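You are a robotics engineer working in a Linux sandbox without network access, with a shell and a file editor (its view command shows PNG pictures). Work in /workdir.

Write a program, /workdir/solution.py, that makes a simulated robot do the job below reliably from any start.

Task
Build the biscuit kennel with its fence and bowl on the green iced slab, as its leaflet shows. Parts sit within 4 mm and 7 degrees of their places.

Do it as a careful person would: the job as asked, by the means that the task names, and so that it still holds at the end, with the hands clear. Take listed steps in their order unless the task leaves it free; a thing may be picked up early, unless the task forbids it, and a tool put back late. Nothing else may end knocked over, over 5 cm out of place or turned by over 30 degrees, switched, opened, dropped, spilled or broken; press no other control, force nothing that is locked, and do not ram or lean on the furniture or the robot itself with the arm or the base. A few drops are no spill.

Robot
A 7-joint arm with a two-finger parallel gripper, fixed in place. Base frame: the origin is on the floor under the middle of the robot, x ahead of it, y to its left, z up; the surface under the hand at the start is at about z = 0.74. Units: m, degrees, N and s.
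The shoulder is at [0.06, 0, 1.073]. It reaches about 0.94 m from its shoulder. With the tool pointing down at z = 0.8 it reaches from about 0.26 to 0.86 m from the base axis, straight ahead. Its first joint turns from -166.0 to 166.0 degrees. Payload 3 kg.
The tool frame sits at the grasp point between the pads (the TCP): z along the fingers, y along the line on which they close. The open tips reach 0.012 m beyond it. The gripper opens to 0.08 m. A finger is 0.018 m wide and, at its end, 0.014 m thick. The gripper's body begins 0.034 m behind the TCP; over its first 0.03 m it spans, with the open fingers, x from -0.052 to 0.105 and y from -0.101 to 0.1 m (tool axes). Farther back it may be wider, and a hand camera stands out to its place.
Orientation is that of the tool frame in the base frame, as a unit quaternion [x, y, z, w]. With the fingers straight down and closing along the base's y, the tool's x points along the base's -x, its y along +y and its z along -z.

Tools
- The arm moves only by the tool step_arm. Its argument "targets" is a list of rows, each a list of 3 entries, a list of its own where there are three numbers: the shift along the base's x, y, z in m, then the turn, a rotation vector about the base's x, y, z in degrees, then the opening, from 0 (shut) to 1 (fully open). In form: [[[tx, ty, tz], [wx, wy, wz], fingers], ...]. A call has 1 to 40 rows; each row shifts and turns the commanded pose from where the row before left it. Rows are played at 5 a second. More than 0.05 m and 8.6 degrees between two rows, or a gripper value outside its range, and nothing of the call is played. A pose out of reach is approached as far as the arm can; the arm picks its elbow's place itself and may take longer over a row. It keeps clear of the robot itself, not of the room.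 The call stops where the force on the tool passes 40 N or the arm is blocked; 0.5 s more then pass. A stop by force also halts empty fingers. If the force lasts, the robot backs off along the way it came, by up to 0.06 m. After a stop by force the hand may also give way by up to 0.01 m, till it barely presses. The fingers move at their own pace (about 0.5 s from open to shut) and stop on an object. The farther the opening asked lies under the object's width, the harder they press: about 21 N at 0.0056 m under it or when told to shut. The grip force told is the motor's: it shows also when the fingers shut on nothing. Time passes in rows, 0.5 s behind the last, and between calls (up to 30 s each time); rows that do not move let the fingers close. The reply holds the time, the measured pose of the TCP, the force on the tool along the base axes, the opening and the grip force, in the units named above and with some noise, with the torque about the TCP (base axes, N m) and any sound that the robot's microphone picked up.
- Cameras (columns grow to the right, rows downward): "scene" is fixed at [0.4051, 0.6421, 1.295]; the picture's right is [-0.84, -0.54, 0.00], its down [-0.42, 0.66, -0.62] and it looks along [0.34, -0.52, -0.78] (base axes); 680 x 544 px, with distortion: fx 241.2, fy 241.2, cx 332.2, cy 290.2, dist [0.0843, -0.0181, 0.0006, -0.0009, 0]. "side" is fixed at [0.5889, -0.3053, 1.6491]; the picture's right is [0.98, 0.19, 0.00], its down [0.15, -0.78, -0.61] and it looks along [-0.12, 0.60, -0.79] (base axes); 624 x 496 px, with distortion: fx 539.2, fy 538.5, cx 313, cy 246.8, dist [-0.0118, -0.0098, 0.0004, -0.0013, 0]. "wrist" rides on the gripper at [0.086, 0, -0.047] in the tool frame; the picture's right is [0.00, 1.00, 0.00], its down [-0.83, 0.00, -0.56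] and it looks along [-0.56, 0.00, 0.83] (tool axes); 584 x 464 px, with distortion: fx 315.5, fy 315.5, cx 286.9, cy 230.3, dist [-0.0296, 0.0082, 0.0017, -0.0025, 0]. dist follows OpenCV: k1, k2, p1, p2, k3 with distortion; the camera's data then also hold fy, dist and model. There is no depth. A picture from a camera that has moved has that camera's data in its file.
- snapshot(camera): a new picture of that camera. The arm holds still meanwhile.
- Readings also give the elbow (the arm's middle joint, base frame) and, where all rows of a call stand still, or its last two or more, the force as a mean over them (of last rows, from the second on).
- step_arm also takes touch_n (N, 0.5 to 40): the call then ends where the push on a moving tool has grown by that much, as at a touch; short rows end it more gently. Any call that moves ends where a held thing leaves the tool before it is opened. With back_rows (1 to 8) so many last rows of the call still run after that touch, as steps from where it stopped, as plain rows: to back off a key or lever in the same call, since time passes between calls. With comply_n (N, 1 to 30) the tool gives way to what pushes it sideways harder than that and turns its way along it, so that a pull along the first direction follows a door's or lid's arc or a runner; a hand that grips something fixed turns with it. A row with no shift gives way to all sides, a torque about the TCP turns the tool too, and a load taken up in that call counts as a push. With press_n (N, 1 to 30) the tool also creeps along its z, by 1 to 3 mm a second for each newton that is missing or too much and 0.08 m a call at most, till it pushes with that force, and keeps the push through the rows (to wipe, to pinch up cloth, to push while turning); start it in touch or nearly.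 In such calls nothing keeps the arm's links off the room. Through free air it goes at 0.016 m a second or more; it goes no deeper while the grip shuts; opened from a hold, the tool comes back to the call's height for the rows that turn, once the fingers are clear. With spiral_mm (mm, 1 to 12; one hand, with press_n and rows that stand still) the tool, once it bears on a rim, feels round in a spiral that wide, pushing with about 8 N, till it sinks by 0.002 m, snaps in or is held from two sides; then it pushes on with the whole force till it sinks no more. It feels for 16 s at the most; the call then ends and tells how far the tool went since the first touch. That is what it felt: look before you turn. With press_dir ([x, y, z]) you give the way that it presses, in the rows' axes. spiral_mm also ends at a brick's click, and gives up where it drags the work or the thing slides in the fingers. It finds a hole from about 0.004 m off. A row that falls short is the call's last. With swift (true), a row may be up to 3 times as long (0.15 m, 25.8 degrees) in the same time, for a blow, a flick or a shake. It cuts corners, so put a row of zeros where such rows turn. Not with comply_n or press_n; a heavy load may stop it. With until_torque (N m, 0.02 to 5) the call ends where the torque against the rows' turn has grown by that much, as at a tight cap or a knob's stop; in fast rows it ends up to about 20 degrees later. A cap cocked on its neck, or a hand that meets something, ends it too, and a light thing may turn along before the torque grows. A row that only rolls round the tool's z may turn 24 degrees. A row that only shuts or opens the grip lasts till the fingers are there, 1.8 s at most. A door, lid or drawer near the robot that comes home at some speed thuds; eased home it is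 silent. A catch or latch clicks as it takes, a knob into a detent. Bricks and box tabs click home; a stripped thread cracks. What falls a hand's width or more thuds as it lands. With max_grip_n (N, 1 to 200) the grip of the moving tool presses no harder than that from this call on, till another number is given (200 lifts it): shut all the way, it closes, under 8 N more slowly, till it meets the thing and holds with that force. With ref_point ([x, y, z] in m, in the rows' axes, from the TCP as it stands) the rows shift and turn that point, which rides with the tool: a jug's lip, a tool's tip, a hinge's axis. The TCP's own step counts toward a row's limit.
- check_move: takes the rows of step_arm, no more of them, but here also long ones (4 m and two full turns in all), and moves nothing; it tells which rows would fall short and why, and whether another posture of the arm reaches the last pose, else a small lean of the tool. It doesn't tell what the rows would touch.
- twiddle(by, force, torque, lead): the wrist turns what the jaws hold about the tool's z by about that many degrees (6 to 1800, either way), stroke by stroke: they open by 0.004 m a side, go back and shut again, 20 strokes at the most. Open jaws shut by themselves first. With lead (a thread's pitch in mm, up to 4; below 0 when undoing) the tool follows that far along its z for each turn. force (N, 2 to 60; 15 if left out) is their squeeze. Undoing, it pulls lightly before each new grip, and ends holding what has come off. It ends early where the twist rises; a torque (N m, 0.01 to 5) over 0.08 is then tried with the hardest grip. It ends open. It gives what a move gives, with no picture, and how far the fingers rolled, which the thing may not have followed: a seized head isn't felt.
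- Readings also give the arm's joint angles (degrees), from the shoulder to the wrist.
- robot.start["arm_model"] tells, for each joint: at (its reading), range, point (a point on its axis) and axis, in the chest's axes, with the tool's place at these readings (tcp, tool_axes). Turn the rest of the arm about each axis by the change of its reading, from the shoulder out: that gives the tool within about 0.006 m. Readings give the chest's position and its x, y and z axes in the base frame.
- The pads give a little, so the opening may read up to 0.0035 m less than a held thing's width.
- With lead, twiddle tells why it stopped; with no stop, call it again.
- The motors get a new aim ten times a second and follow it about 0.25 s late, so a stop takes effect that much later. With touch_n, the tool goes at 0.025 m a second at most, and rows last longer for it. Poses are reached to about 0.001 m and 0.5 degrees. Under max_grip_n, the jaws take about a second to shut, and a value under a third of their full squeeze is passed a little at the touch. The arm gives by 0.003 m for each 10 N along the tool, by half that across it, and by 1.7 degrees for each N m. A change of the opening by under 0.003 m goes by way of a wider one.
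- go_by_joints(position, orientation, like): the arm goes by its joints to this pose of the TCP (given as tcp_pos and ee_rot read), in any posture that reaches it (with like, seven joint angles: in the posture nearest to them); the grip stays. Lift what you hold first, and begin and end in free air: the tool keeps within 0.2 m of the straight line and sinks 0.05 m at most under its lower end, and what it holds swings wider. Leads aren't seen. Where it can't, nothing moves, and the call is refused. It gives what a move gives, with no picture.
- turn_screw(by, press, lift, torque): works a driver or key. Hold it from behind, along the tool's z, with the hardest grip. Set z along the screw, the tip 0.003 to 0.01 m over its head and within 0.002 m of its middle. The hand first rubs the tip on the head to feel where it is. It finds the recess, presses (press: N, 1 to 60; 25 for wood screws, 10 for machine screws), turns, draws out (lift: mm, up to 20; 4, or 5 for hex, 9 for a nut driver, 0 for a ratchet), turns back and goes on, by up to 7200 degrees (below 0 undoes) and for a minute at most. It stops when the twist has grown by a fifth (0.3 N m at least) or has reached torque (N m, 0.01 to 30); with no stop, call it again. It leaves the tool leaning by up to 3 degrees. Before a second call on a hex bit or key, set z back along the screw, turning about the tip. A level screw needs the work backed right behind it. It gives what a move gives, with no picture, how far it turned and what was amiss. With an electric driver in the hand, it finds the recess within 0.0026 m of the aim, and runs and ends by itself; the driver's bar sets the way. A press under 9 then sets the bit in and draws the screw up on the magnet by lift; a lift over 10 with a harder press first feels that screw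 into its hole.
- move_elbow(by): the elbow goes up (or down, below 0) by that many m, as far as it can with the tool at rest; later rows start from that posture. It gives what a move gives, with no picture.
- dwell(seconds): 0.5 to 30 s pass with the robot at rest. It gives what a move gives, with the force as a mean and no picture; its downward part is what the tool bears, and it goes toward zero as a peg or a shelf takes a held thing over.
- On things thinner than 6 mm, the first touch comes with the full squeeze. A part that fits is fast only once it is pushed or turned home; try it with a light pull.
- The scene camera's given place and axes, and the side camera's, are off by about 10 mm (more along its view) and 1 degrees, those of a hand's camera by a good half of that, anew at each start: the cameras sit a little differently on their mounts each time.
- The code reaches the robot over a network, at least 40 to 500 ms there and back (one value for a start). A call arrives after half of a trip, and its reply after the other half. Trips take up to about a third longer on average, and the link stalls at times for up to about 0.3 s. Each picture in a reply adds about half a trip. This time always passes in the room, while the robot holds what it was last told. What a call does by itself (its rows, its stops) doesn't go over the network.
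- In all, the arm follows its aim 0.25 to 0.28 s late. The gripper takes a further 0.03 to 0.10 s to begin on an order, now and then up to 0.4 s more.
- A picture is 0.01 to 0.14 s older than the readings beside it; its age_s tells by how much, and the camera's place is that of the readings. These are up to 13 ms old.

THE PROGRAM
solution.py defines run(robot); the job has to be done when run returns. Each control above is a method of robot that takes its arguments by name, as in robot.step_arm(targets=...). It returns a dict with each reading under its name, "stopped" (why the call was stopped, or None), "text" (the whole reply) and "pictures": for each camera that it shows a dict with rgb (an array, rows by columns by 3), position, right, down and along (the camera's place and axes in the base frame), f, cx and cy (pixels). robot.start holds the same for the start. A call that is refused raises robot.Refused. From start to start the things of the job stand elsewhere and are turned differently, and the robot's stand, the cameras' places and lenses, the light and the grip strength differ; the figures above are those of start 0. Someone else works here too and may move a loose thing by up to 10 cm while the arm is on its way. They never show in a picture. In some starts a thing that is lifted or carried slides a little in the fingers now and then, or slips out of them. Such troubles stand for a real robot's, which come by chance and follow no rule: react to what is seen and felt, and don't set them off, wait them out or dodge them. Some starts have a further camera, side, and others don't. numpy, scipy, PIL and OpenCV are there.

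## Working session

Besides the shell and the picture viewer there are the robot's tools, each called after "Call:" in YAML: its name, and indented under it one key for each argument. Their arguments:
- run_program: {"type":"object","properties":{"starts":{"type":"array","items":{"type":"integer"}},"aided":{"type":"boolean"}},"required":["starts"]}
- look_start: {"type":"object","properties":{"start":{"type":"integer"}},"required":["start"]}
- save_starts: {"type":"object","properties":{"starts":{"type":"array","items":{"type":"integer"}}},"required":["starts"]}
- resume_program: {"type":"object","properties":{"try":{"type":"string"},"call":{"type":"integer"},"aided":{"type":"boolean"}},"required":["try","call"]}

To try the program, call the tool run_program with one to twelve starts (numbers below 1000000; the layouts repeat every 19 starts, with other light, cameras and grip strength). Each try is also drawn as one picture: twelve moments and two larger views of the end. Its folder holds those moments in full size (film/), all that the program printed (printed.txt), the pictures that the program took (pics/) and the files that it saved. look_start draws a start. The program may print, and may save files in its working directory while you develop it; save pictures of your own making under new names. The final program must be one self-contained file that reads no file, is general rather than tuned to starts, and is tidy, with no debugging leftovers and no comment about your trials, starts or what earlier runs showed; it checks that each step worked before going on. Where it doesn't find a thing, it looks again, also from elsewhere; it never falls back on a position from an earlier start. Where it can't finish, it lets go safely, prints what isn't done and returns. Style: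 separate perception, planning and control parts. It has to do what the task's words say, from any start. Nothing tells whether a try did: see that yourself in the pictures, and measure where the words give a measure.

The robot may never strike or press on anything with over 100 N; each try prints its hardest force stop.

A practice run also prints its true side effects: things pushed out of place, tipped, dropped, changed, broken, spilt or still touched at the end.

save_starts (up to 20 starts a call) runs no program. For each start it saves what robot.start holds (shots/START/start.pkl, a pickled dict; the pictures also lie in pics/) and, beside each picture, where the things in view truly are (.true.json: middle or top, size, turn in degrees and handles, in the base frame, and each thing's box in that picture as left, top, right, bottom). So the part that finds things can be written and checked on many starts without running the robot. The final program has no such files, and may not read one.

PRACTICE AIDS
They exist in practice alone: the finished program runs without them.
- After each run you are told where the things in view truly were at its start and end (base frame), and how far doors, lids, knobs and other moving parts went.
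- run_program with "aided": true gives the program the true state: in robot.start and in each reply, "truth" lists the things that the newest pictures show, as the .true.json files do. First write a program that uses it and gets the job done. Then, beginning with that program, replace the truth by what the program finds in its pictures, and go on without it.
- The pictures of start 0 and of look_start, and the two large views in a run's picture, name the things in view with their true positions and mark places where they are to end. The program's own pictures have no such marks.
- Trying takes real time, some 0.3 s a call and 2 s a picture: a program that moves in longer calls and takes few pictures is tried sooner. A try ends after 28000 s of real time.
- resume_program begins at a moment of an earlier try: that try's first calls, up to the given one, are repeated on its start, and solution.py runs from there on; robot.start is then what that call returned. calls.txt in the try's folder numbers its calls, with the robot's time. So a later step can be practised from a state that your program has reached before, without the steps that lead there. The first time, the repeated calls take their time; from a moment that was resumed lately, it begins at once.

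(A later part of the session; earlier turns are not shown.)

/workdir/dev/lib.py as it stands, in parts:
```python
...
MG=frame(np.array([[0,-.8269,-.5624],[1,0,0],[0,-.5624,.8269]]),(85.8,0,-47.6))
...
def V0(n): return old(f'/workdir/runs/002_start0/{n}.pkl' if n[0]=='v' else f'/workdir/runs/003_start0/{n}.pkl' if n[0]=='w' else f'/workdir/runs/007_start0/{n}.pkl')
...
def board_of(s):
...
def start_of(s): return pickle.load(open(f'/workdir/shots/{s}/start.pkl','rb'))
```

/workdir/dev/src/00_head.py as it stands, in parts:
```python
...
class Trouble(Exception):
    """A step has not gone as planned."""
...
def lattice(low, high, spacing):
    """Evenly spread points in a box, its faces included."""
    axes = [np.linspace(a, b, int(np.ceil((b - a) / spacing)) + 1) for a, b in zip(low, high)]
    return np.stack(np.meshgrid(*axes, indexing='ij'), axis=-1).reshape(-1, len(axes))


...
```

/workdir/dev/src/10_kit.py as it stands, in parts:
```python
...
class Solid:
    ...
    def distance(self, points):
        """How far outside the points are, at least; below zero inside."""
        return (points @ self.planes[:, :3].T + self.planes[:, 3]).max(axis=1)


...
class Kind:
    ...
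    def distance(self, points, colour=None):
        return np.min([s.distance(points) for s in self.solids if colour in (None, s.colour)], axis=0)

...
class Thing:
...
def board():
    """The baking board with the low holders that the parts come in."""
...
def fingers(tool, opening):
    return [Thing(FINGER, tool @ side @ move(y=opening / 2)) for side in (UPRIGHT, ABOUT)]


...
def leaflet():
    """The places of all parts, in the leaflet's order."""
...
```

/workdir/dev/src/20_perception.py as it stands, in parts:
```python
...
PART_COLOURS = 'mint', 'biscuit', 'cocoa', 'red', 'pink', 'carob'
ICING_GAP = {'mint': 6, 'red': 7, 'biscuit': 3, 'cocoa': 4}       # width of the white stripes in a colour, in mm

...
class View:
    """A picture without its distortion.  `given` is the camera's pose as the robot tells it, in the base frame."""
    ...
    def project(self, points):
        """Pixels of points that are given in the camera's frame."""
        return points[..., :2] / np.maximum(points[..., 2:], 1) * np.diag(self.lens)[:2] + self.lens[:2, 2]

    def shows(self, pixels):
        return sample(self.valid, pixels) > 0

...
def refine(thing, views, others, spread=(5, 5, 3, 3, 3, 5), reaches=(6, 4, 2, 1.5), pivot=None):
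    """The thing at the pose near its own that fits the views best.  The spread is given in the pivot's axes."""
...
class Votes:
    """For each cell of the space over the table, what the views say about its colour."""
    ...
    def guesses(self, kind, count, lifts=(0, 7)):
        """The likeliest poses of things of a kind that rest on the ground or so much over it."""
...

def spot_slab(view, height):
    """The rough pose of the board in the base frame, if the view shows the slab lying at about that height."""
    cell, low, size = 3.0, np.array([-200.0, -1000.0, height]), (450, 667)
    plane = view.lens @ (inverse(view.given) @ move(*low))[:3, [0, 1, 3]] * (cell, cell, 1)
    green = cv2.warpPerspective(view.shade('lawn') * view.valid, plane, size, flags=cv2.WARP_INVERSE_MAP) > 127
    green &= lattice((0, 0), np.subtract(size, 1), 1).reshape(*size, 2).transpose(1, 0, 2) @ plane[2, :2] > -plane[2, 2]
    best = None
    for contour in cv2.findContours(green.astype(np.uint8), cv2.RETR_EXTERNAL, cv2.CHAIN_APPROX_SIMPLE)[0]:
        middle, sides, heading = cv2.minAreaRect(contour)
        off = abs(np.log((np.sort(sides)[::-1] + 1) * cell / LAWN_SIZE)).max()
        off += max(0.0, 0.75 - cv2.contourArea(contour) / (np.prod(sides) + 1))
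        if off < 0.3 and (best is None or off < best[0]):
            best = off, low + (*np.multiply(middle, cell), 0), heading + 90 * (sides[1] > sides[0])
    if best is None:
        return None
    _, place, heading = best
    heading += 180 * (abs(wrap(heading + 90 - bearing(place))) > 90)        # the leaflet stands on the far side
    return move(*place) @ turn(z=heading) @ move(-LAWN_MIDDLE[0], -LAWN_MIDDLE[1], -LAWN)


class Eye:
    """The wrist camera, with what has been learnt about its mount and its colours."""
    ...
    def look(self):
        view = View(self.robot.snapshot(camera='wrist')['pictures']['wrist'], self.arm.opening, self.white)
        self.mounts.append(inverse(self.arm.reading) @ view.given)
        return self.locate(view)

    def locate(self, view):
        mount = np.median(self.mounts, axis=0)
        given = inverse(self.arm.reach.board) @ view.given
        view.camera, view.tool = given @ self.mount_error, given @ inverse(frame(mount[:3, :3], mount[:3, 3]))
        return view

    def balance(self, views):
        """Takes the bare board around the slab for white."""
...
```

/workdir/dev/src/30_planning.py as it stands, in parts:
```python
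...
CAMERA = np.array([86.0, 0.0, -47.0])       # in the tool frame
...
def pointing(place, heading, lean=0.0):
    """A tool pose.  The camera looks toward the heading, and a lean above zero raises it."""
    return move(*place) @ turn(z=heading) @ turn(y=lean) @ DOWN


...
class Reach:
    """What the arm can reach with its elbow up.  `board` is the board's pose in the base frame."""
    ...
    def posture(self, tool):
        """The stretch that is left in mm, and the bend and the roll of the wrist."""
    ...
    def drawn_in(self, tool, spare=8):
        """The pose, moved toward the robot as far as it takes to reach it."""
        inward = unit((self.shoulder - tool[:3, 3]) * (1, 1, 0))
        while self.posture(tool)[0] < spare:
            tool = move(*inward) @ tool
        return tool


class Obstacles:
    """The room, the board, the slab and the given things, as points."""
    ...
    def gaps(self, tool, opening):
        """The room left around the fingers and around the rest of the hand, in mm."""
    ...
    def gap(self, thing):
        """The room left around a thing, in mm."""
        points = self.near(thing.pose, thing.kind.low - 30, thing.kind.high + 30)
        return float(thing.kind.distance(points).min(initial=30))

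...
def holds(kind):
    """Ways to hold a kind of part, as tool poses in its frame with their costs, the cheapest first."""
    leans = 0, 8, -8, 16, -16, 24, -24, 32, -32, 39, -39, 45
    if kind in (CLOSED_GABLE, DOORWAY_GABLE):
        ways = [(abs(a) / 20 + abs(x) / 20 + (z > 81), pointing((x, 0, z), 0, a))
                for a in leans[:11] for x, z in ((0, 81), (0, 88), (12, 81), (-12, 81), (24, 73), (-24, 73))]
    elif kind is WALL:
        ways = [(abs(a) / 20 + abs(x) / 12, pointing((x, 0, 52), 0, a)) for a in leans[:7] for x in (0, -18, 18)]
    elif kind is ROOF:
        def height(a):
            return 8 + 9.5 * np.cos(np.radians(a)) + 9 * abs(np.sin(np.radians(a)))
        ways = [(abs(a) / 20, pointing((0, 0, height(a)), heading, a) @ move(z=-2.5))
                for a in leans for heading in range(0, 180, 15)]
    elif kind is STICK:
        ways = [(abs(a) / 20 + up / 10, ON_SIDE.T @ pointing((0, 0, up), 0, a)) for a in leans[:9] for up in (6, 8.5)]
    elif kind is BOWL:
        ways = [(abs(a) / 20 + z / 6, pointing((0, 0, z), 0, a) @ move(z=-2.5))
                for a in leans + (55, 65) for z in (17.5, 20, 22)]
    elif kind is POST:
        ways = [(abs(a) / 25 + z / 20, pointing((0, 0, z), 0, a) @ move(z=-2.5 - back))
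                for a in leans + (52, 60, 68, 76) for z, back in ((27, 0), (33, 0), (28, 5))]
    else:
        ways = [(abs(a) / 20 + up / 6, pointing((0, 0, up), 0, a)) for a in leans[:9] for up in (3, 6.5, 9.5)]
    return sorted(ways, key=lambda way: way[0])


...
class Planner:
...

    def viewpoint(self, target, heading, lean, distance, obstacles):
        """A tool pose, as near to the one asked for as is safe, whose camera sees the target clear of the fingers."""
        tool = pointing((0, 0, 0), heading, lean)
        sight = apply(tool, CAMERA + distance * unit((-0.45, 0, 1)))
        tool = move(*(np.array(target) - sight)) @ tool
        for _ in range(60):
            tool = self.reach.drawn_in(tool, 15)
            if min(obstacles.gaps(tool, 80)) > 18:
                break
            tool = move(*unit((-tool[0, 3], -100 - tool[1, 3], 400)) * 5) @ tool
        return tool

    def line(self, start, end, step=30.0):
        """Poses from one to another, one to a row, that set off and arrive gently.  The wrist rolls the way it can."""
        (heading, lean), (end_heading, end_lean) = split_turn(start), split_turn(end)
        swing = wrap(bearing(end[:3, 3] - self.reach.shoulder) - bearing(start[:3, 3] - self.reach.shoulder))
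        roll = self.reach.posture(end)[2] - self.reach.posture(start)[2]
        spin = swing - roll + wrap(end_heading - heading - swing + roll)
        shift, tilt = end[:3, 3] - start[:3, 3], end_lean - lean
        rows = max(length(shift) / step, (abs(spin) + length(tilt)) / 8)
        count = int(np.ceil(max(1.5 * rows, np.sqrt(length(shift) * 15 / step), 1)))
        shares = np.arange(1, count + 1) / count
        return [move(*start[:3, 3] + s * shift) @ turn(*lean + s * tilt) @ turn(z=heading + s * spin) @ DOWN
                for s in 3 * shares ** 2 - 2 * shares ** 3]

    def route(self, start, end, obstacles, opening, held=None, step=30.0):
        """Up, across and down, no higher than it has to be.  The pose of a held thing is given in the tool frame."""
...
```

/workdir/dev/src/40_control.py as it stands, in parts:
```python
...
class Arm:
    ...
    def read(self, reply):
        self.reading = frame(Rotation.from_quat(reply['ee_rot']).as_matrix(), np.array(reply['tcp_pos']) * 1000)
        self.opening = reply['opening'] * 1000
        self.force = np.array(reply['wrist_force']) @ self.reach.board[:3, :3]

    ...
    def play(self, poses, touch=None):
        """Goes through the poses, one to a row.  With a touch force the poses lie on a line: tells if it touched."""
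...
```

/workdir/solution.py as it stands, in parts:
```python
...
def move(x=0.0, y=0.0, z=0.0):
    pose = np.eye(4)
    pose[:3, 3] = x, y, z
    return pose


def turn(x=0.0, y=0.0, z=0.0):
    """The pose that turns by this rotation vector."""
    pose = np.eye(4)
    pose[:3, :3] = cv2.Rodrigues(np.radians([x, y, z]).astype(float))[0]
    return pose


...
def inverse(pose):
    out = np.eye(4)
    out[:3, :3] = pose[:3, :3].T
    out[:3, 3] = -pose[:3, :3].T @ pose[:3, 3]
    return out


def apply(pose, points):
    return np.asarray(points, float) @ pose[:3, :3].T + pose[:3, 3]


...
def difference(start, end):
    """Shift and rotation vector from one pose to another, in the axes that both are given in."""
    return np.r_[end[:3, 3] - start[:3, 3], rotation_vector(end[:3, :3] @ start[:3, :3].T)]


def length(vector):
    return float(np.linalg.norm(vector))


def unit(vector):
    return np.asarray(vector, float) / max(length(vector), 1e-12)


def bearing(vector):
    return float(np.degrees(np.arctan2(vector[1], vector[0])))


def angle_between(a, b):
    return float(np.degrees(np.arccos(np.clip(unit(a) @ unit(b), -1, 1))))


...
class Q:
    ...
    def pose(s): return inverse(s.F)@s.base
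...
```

```bash
cd /workdir && python - <<'E'
s=open('/workdir/dev/src/30_planning.py').read()
a=s.index("    def viewpoint("); b=s.index("    def line(")
s=s[:a]+'''    def viewpoint(self, target, heading, lean, height, obstacles):
        """A safe tool pose near that height whose camera sees the target clear of the fingers."""
        tool = pointing((0, 0, height), heading, lean)
        camera, sight = apply(tool, CAMERA), tool[:3, :3] @ (-0.45, 0, 1)
        tool = move(*(target - camera - sight * (target[2] - camera[2]) / sight[2])) @ tool
        for _ in range(60):
            tool = self.reach.drawn_in(tool, 15)
            if min(obstacles.gaps(tool, 80)) > 18:
                break
            tool = move(*unit((-tool[0, 3], -100 - tool[1, 3], 300)) * 5) @ tool
        return tool

    def lookouts(self, tool, opening, obstacles):
        """Two poses behind a grasp from which to see the part: a far one to the side and a near one in line."""
        near = self.reach.drawn_in(tool @ move(z=-45), 4)
        for aside, back in ((50, 100), (-50, 100), (25, 100), (-25, 100), (0, 100)):
            far = self.reach.drawn_in(tool @ move(y=aside, z=-back), 4)
            if all(min(obstacles.gaps(pose, opening)) > 8 for pose in self.line(far, near)[:-1]):
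                return far, near
        return self.reach.drawn_in(move(z=60) @ near, 4), near

    def parking(self, thing, others):
        """Free places on the board, well within reach, where a thing can be set down to be taken anew."""
        kind, obstacles = thing.kind, Obstacles(others)
        obstacles.points = obstacles.points[obstacles.points[:, 2] > 1]
        spots = lattice((-330, -110), (330, 110), 22)
        places = []
        for x, y in sorted(spots.tolist(), key=lambda spot: length(spot - thing.pose[:2, 3])):
            if len(places) < 2 and self.reach.posture(pointing((x, y, 20), 90))[0] > 15:
                stand = move(x, y, -apply(kind.rests[0], kind.corners)[:, 2].min()) @ kind.rests[0]
                turns = [move(x, y) @ turn(z=a) @ move(-x, -y) @ stand for a in range(0, 180, 180 if kind.round else 30)]
                free = [pose for pose in turns if obstacles.gap(Thing(kind, pose)) > 14]
                if len(free) == len(turns) and all(length(stand[:3, 3] - other[0][:3, 3]) > 80 for other in places):
                    places.append(free)
        return [pose for free in places for pose in free]

'''+s[b:]
s=s.replace("""        ways = [(abs(a) / 20, pointing((0, 0, height(a)), heading, a) @ move(z=-2.5))
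                for a in leans for heading in range(0, 180, 15)]""","""        ways = [(abs(a) / 20 + back / 2, turn(z=heading) @ pointing((back, 0, height(a)), 0, a) @ move(z=-2.5))
                for a in leans for heading in range(0, 180, 15) for back in ((0, 4) if a > 30 else (0,))]""")
open('/workdir/dev/src/30_planning.py','w').write(s)

s=open('/workdir/dev/src/20_perception.py').read()
s=s.replace('''def spot_slab(''','''def overlap(one, other):
    """Whether two things take up the same room."""
    inside = other.kind.distance(apply(inverse(other.pose) @ one.pose, one.kind.core)) < 1
    return inside.mean() > 0.15 or length(one.middle - other.middle) < 8


def views_of(thing, views, count=5):
    """The nearest views that have the thing in the picture."""
    ahead = [(apply(inverse(view.camera), thing.middle), view) for view in views]
    ahead = [(length(point), view) for point, view in ahead if view.shows(view.project(point[None]))[0]]
    return [view for _, view in sorted(ahead, key=lambda entry: entry[0])[:count]]


def recognise(views, wanted, known, lifts=(0, 7)):
    """Searches the views for things of the wanted kinds, one for each entry, besides the known things."""
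    votes, around = Votes(views), [BOARD, SLAB] + known
    candidates = []
    for kind in dict.fromkeys(wanted):
        alike = sum(other.colour == kind.colour for other in wanted + [thing.kind for thing in known])
        for guess in votes.guesses(kind, alike + 3, lifts):
            if views_of(guess, views) and not any(overlap(guess, thing) for thing in known):
                candidates.append(refine(guess, views_of(guess, views), around))
    found, wanted = [], list(wanted)
    for thing in sorted(candidates, key=lambda candidate: -candidate.quality):
        if thing.kind in wanted and thing.quality > 0.15 and not any(overlap(thing, other) for other in known + found):
            thing = refine(thing, views_of(thing, views) or views, around + found, reaches=(3, 1.5))
            if thing.quality > FOUND:
                found.append(thing)
                wanted.remove(thing.kind)
    return found


def spot_slab(''')
s=s.replace("ICING_GAP = {","FOUND = 0.3         # the quality from which a thing counts as seen\nICING_GAP = {")
open('/workdir/dev/src/20_perception.py','w').write(s)
E
cat > dev/src/50_job.py <<'E'


# ======================================================================================================================
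# The job
# ======================================================================================================================

SURFACE = 740.0                     # rough height of the table in the base frame
# Looks, each as the point looked at, the heading and the lean of the tool, and its height.
SLAB_LOOKS = [((0, 50, LAWN), 135, 20, 150), ((-10, 55, LAWN), 180, -12, 165), ((20, 55, LAWN), 180, 18, 150),
              ((10, 45, LAWN), 90, -18, 170), ((20, 45, LAWN), 45, 0, 150), ((10, 55, LAWN), 0, 18, 150)]
TABLE_LOOKS = [((330, 50, 0), 15, 5, 160), ((300, -100, 0), 60, 5, 160), ((170, -130, 0), 0, 5, 160),
               ((90, -130, 0), 90, 12, 150), ((-60, -130, 0), 45, 8, 150), ((-110, -130, 0), 150, 5, 150),
               ((-290, -130, 0), 100, 10, 150), ((-290, -70, 0), 180, 0, 170), ((-260, 70, 0), 180, 0, 180),
               ((-220, 50, 0), 70, -5, 190)]


class Builder:
    def __init__(self, robot):
        self.robot, self.reach = robot, Reach(robot.start)
        self.arm, self.planner = Arm(robot, self.reach), Planner(self.reach)
        self.eye = Eye(robot, self.arm)
        self.seats, self.loose = leaflet(), []
        self.held = None            # the thing in the fingers, with its pose in the tool frame

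    def things(self, without=None):
        return [thing for thing in [seat.thing for seat in self.seats] + self.loose if thing and thing is not without]

    def scenery(self, without=None):
        return [BOARD, SLAB] + self.things(without)

    def missing(self):
        """The kinds of the parts whose whereabouts are not known, one entry for each."""
        kinds = [seat.kind for seat in self.seats]
        for thing in self.things() + [self.held] * bool(self.held):
            kinds.remove(thing.kind)
        return kinds

    def travel(self, tool):
        opening = max(self.arm.opening, self.arm.grip)
        self.arm.play(self.planner.route(self.arm.aim, tool, Obstacles(self.things()), opening, self.held,
                                         22 if self.held else 36))

    # ---- Looking around

    def look_at(self, target, heading, lean, height):
        self.travel(self.planner.viewpoint(np.array(target), heading, lean, height, Obstacles(self.things())))
        return self.eye.look()

    def find_slab(self):
        """Sets the board frame roughly, from the first pictures or else from a sweep over the table."""
        lawn = SURFACE - TABLE + LAWN
        for picture in self.robot.start['pictures'].values():
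            if (board := spot_slab(View(picture), lawn)) is not None:
                self.reach.board = board
                return
        for swing in (0, 35, 70, -35, -70):
            place = apply(turn(z=swing + bearing(self.robot.start['tcp_pos'])), (520, 0, SURFACE + 330))
            self.arm.play(self.planner.line(self.arm.aim, pointing(place, bearing(place))))
            for view in (self.eye.look(), View(self.robot.snapshot(camera='scene')['pictures']['scene'])):
                if (board := spot_slab(view, lawn)) is not None:
                    self.reach.board = board
                    return
        raise Trouble('the green slab is nowhere to be seen')

    def calibrate(self):
        """Measures the slab's place and the camera's mount, and returns the views that it took for that."""
        self.find_slab()
        for extra in (0, 30, 60):
            view = self.look_at((*LAWN_MIDDLE, LAWN), 90, 0, 260 + extra)
            if (board := spot_slab(view, self.reach.board[2, 3] + LAWN)) is not None:
                self.reach.board = board
            views = [self.look_at(target, heading, lean, height + extra) for target, heading, lean, height in SLAB_LOOKS]
            self.eye.balance(views)
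            if self.eye.calibrate(views) > 0.5:
                return views
        raise Trouble('the slab could not be measured')

    def survey(self, views=(), swing=0):
        """Looks over the whole table, and finds all the parts that are not in their seats."""
        views = list(views) + [self.look_at(target, heading + swing, lean, height)
                               for target, heading, lean, height in TABLE_LOOKS]
        self.loose = []
        self.loose = recognise(views, self.missing(), self.things())
E
cat > dev/dbg.py <<'E'


# ---------------------------------------------------------------------------------------------------- dev only
import pickle, sys, time, traceback
np.set_printoptions(suppress=True, precision=1, linewidth=200)
class Recorder:
    def __init__(s, robot):
        s.r, s.start, s.Refused, s.n, s.b = robot, robot.start, robot.Refused, 0, None
        s.f = open('rec.pkl', 'wb'); s.truth = robot.start.get('truth'); s.clock = 0; s.stops = ''; s.last = robot.start
        pickle.dump(dict(call='start', reply=robot.start), s.f)
    def __getattr__(s, name):
        def call(**k):
            r = getattr(s.r, name)(**k); s.n += 1
            tag = [f.name for f in traceback.extract_stack()[:-1]]; tag = tag[tag.index('run') + 1:] if 'run' in tag else tag
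            e = dict(call=name, args=k, reply=r, tag=tag, n=s.n)
            if s.b:
                e.update(board=s.b.reach.board, mount_error=s.b.eye.mount_error, white=s.b.eye.white, opening=s.b.arm.opening, told=s.b.arm.told,
                         things=[(t.kind.name, t.pose, any(q.thing is t for q in s.b.seats)) for t in s.b.things()], held=s.b.held and (s.b.held.kind.name, s.b.held.pose))
            pickle.dump(e, s.f); s.f.flush()
            if 'truth' in r and r.get('pictures'): s.truth = r['truth']
            if 'clock' in r:
                s.clock = r['clock']; s.last = r
                st = [l for l in r['text'].split('\n') if l.startswith('stops so far')]
                if st and st[0] != s.stops: s.stops = st[0]; print(f'  !! call {s.n} t={s.clock:.0f} {tag} {st[0]} | {r["stopped"]}')
            return r
        return call
def show(t):
    return f"{t.kind.name} {t.pose[:3,3]} yaw {bearing(t.pose[:3,0]):.1f} tilt {angle_between(t.pose[:3,2],(0,0,1)):.1f} q {t.quality:.2f}"
E
cat > dev/collect.py <<'E'
def run(robot):
    r = Recorder(robot); b = r.b = Builder(r); t0 = time.process_time()
    cal = b.eye.calibrate
    def c2(v):
        q = cal(v); print('cal', round(q, 2), b.reach.board[:3, 3], round(bearing(b.reach.board[:3, 0]), 2), difference(np.eye(4), b.eye.mount_error), (b.eye.white*100).round()); return q
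    b.eye.calibrate = c2
    b.survey(b.calibrate())
    print('missing', [k.name for k in b.missing()], 'q', [round(t.quality, 2) for t in b.loose], 'clock', r.clock, 'cpu', round(time.process_time() - t0))
E
cat > dev/build.sh <<'E'
#!/bin/bash
cd /workdir; cat dev/src/[0-9]*.py "$@" > solution.py; python -c "import ast;ast.parse(open('/workdir/solution.py').read())"; wc -l solution.py
E
chmod +x dev/build.sh
cat > dev/t7.py <<'E'
from lib import *
# offline check of calibration and recognition on the old start 0 pictures
class A: pass
arm=A(); arm.reach=Reach(start_of(0)); arm.reach.board=move(8,-10,-4)@board_of(0)@turn(z=1.5); arm.opening=80
eye=Eye(None,arm); eye.mounts=[MG]
vs=[eye.locate(V0(n)) for n in 'v05 w00 w02 w03 w04 w06 v00'.split()]
t0=time.time(); eye.balance(vs); print(eye.calibrate(vs),difference(board_of(0),arm.reach.board),difference(np.eye(4),eye.mount_error),eye.white,time.time()-t0)
vs=[V0(n) for n in 'v08 v12 v13 v14 w09 w10 w13 w17 w18 w22 w23 w16'.split()]
t0=time.time(); f=recognise(vs,[s.kind for s in leaflet()],[]); print(time.time()-t0)
for t in f: print(show(t))
E
cd dev && python t7.py
```

```text
0.630330696436459 [ 0.25 -0.23  0.58 -0.    0.    0.04] [  3.35   1.67 -10.36  -0.15   0.24  -0.03] [1. 1. 1.] 3.0439727306365967
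41.57345175743103
rail          at [ 270.2 -135.2   11. ] yaw -0.0 z [0. 0. 1.] q 0.91
rail          at [270.3 -80.2  10.8] yaw 0.1 z [0. 0. 1.] q 0.85
roof          at [215.2  85.1   0.4] yaw -0.0 z [ 0. -0.  1.] q 0.68
doorway gable at [-270.1   40.1   -0. ] yaw -179.9 z [ 0. -0.  1.] q 0.65
roof          at [334.2 103.1   0.2] yaw 90.5 z [-0. -0.  1.] q 0.61
side wall     at [-270.   -34.9   -0.1] yaw 180.0 z [-0. -0.  1.] q 0.61
bowl          at [ -58.8 -167.5    9.9] yaw -69.4 z [-0.35  0.94 -0.02] q 0.52
closed gable  at [-270.1  115.1   -0. ] yaw -180.0 z [ 0. -0.  1.] q 0.47
```

```bash
cd /workdir && sed -i 's/^    b.survey(b.calibrate())/    v = b.calibrate(); [b.look_at(*a) for a in TABLE_LOOKS]/' dev/collect.py && dev/build.sh dev/dbg.py dev/collect.py
```

```text
1149 solution.py
```

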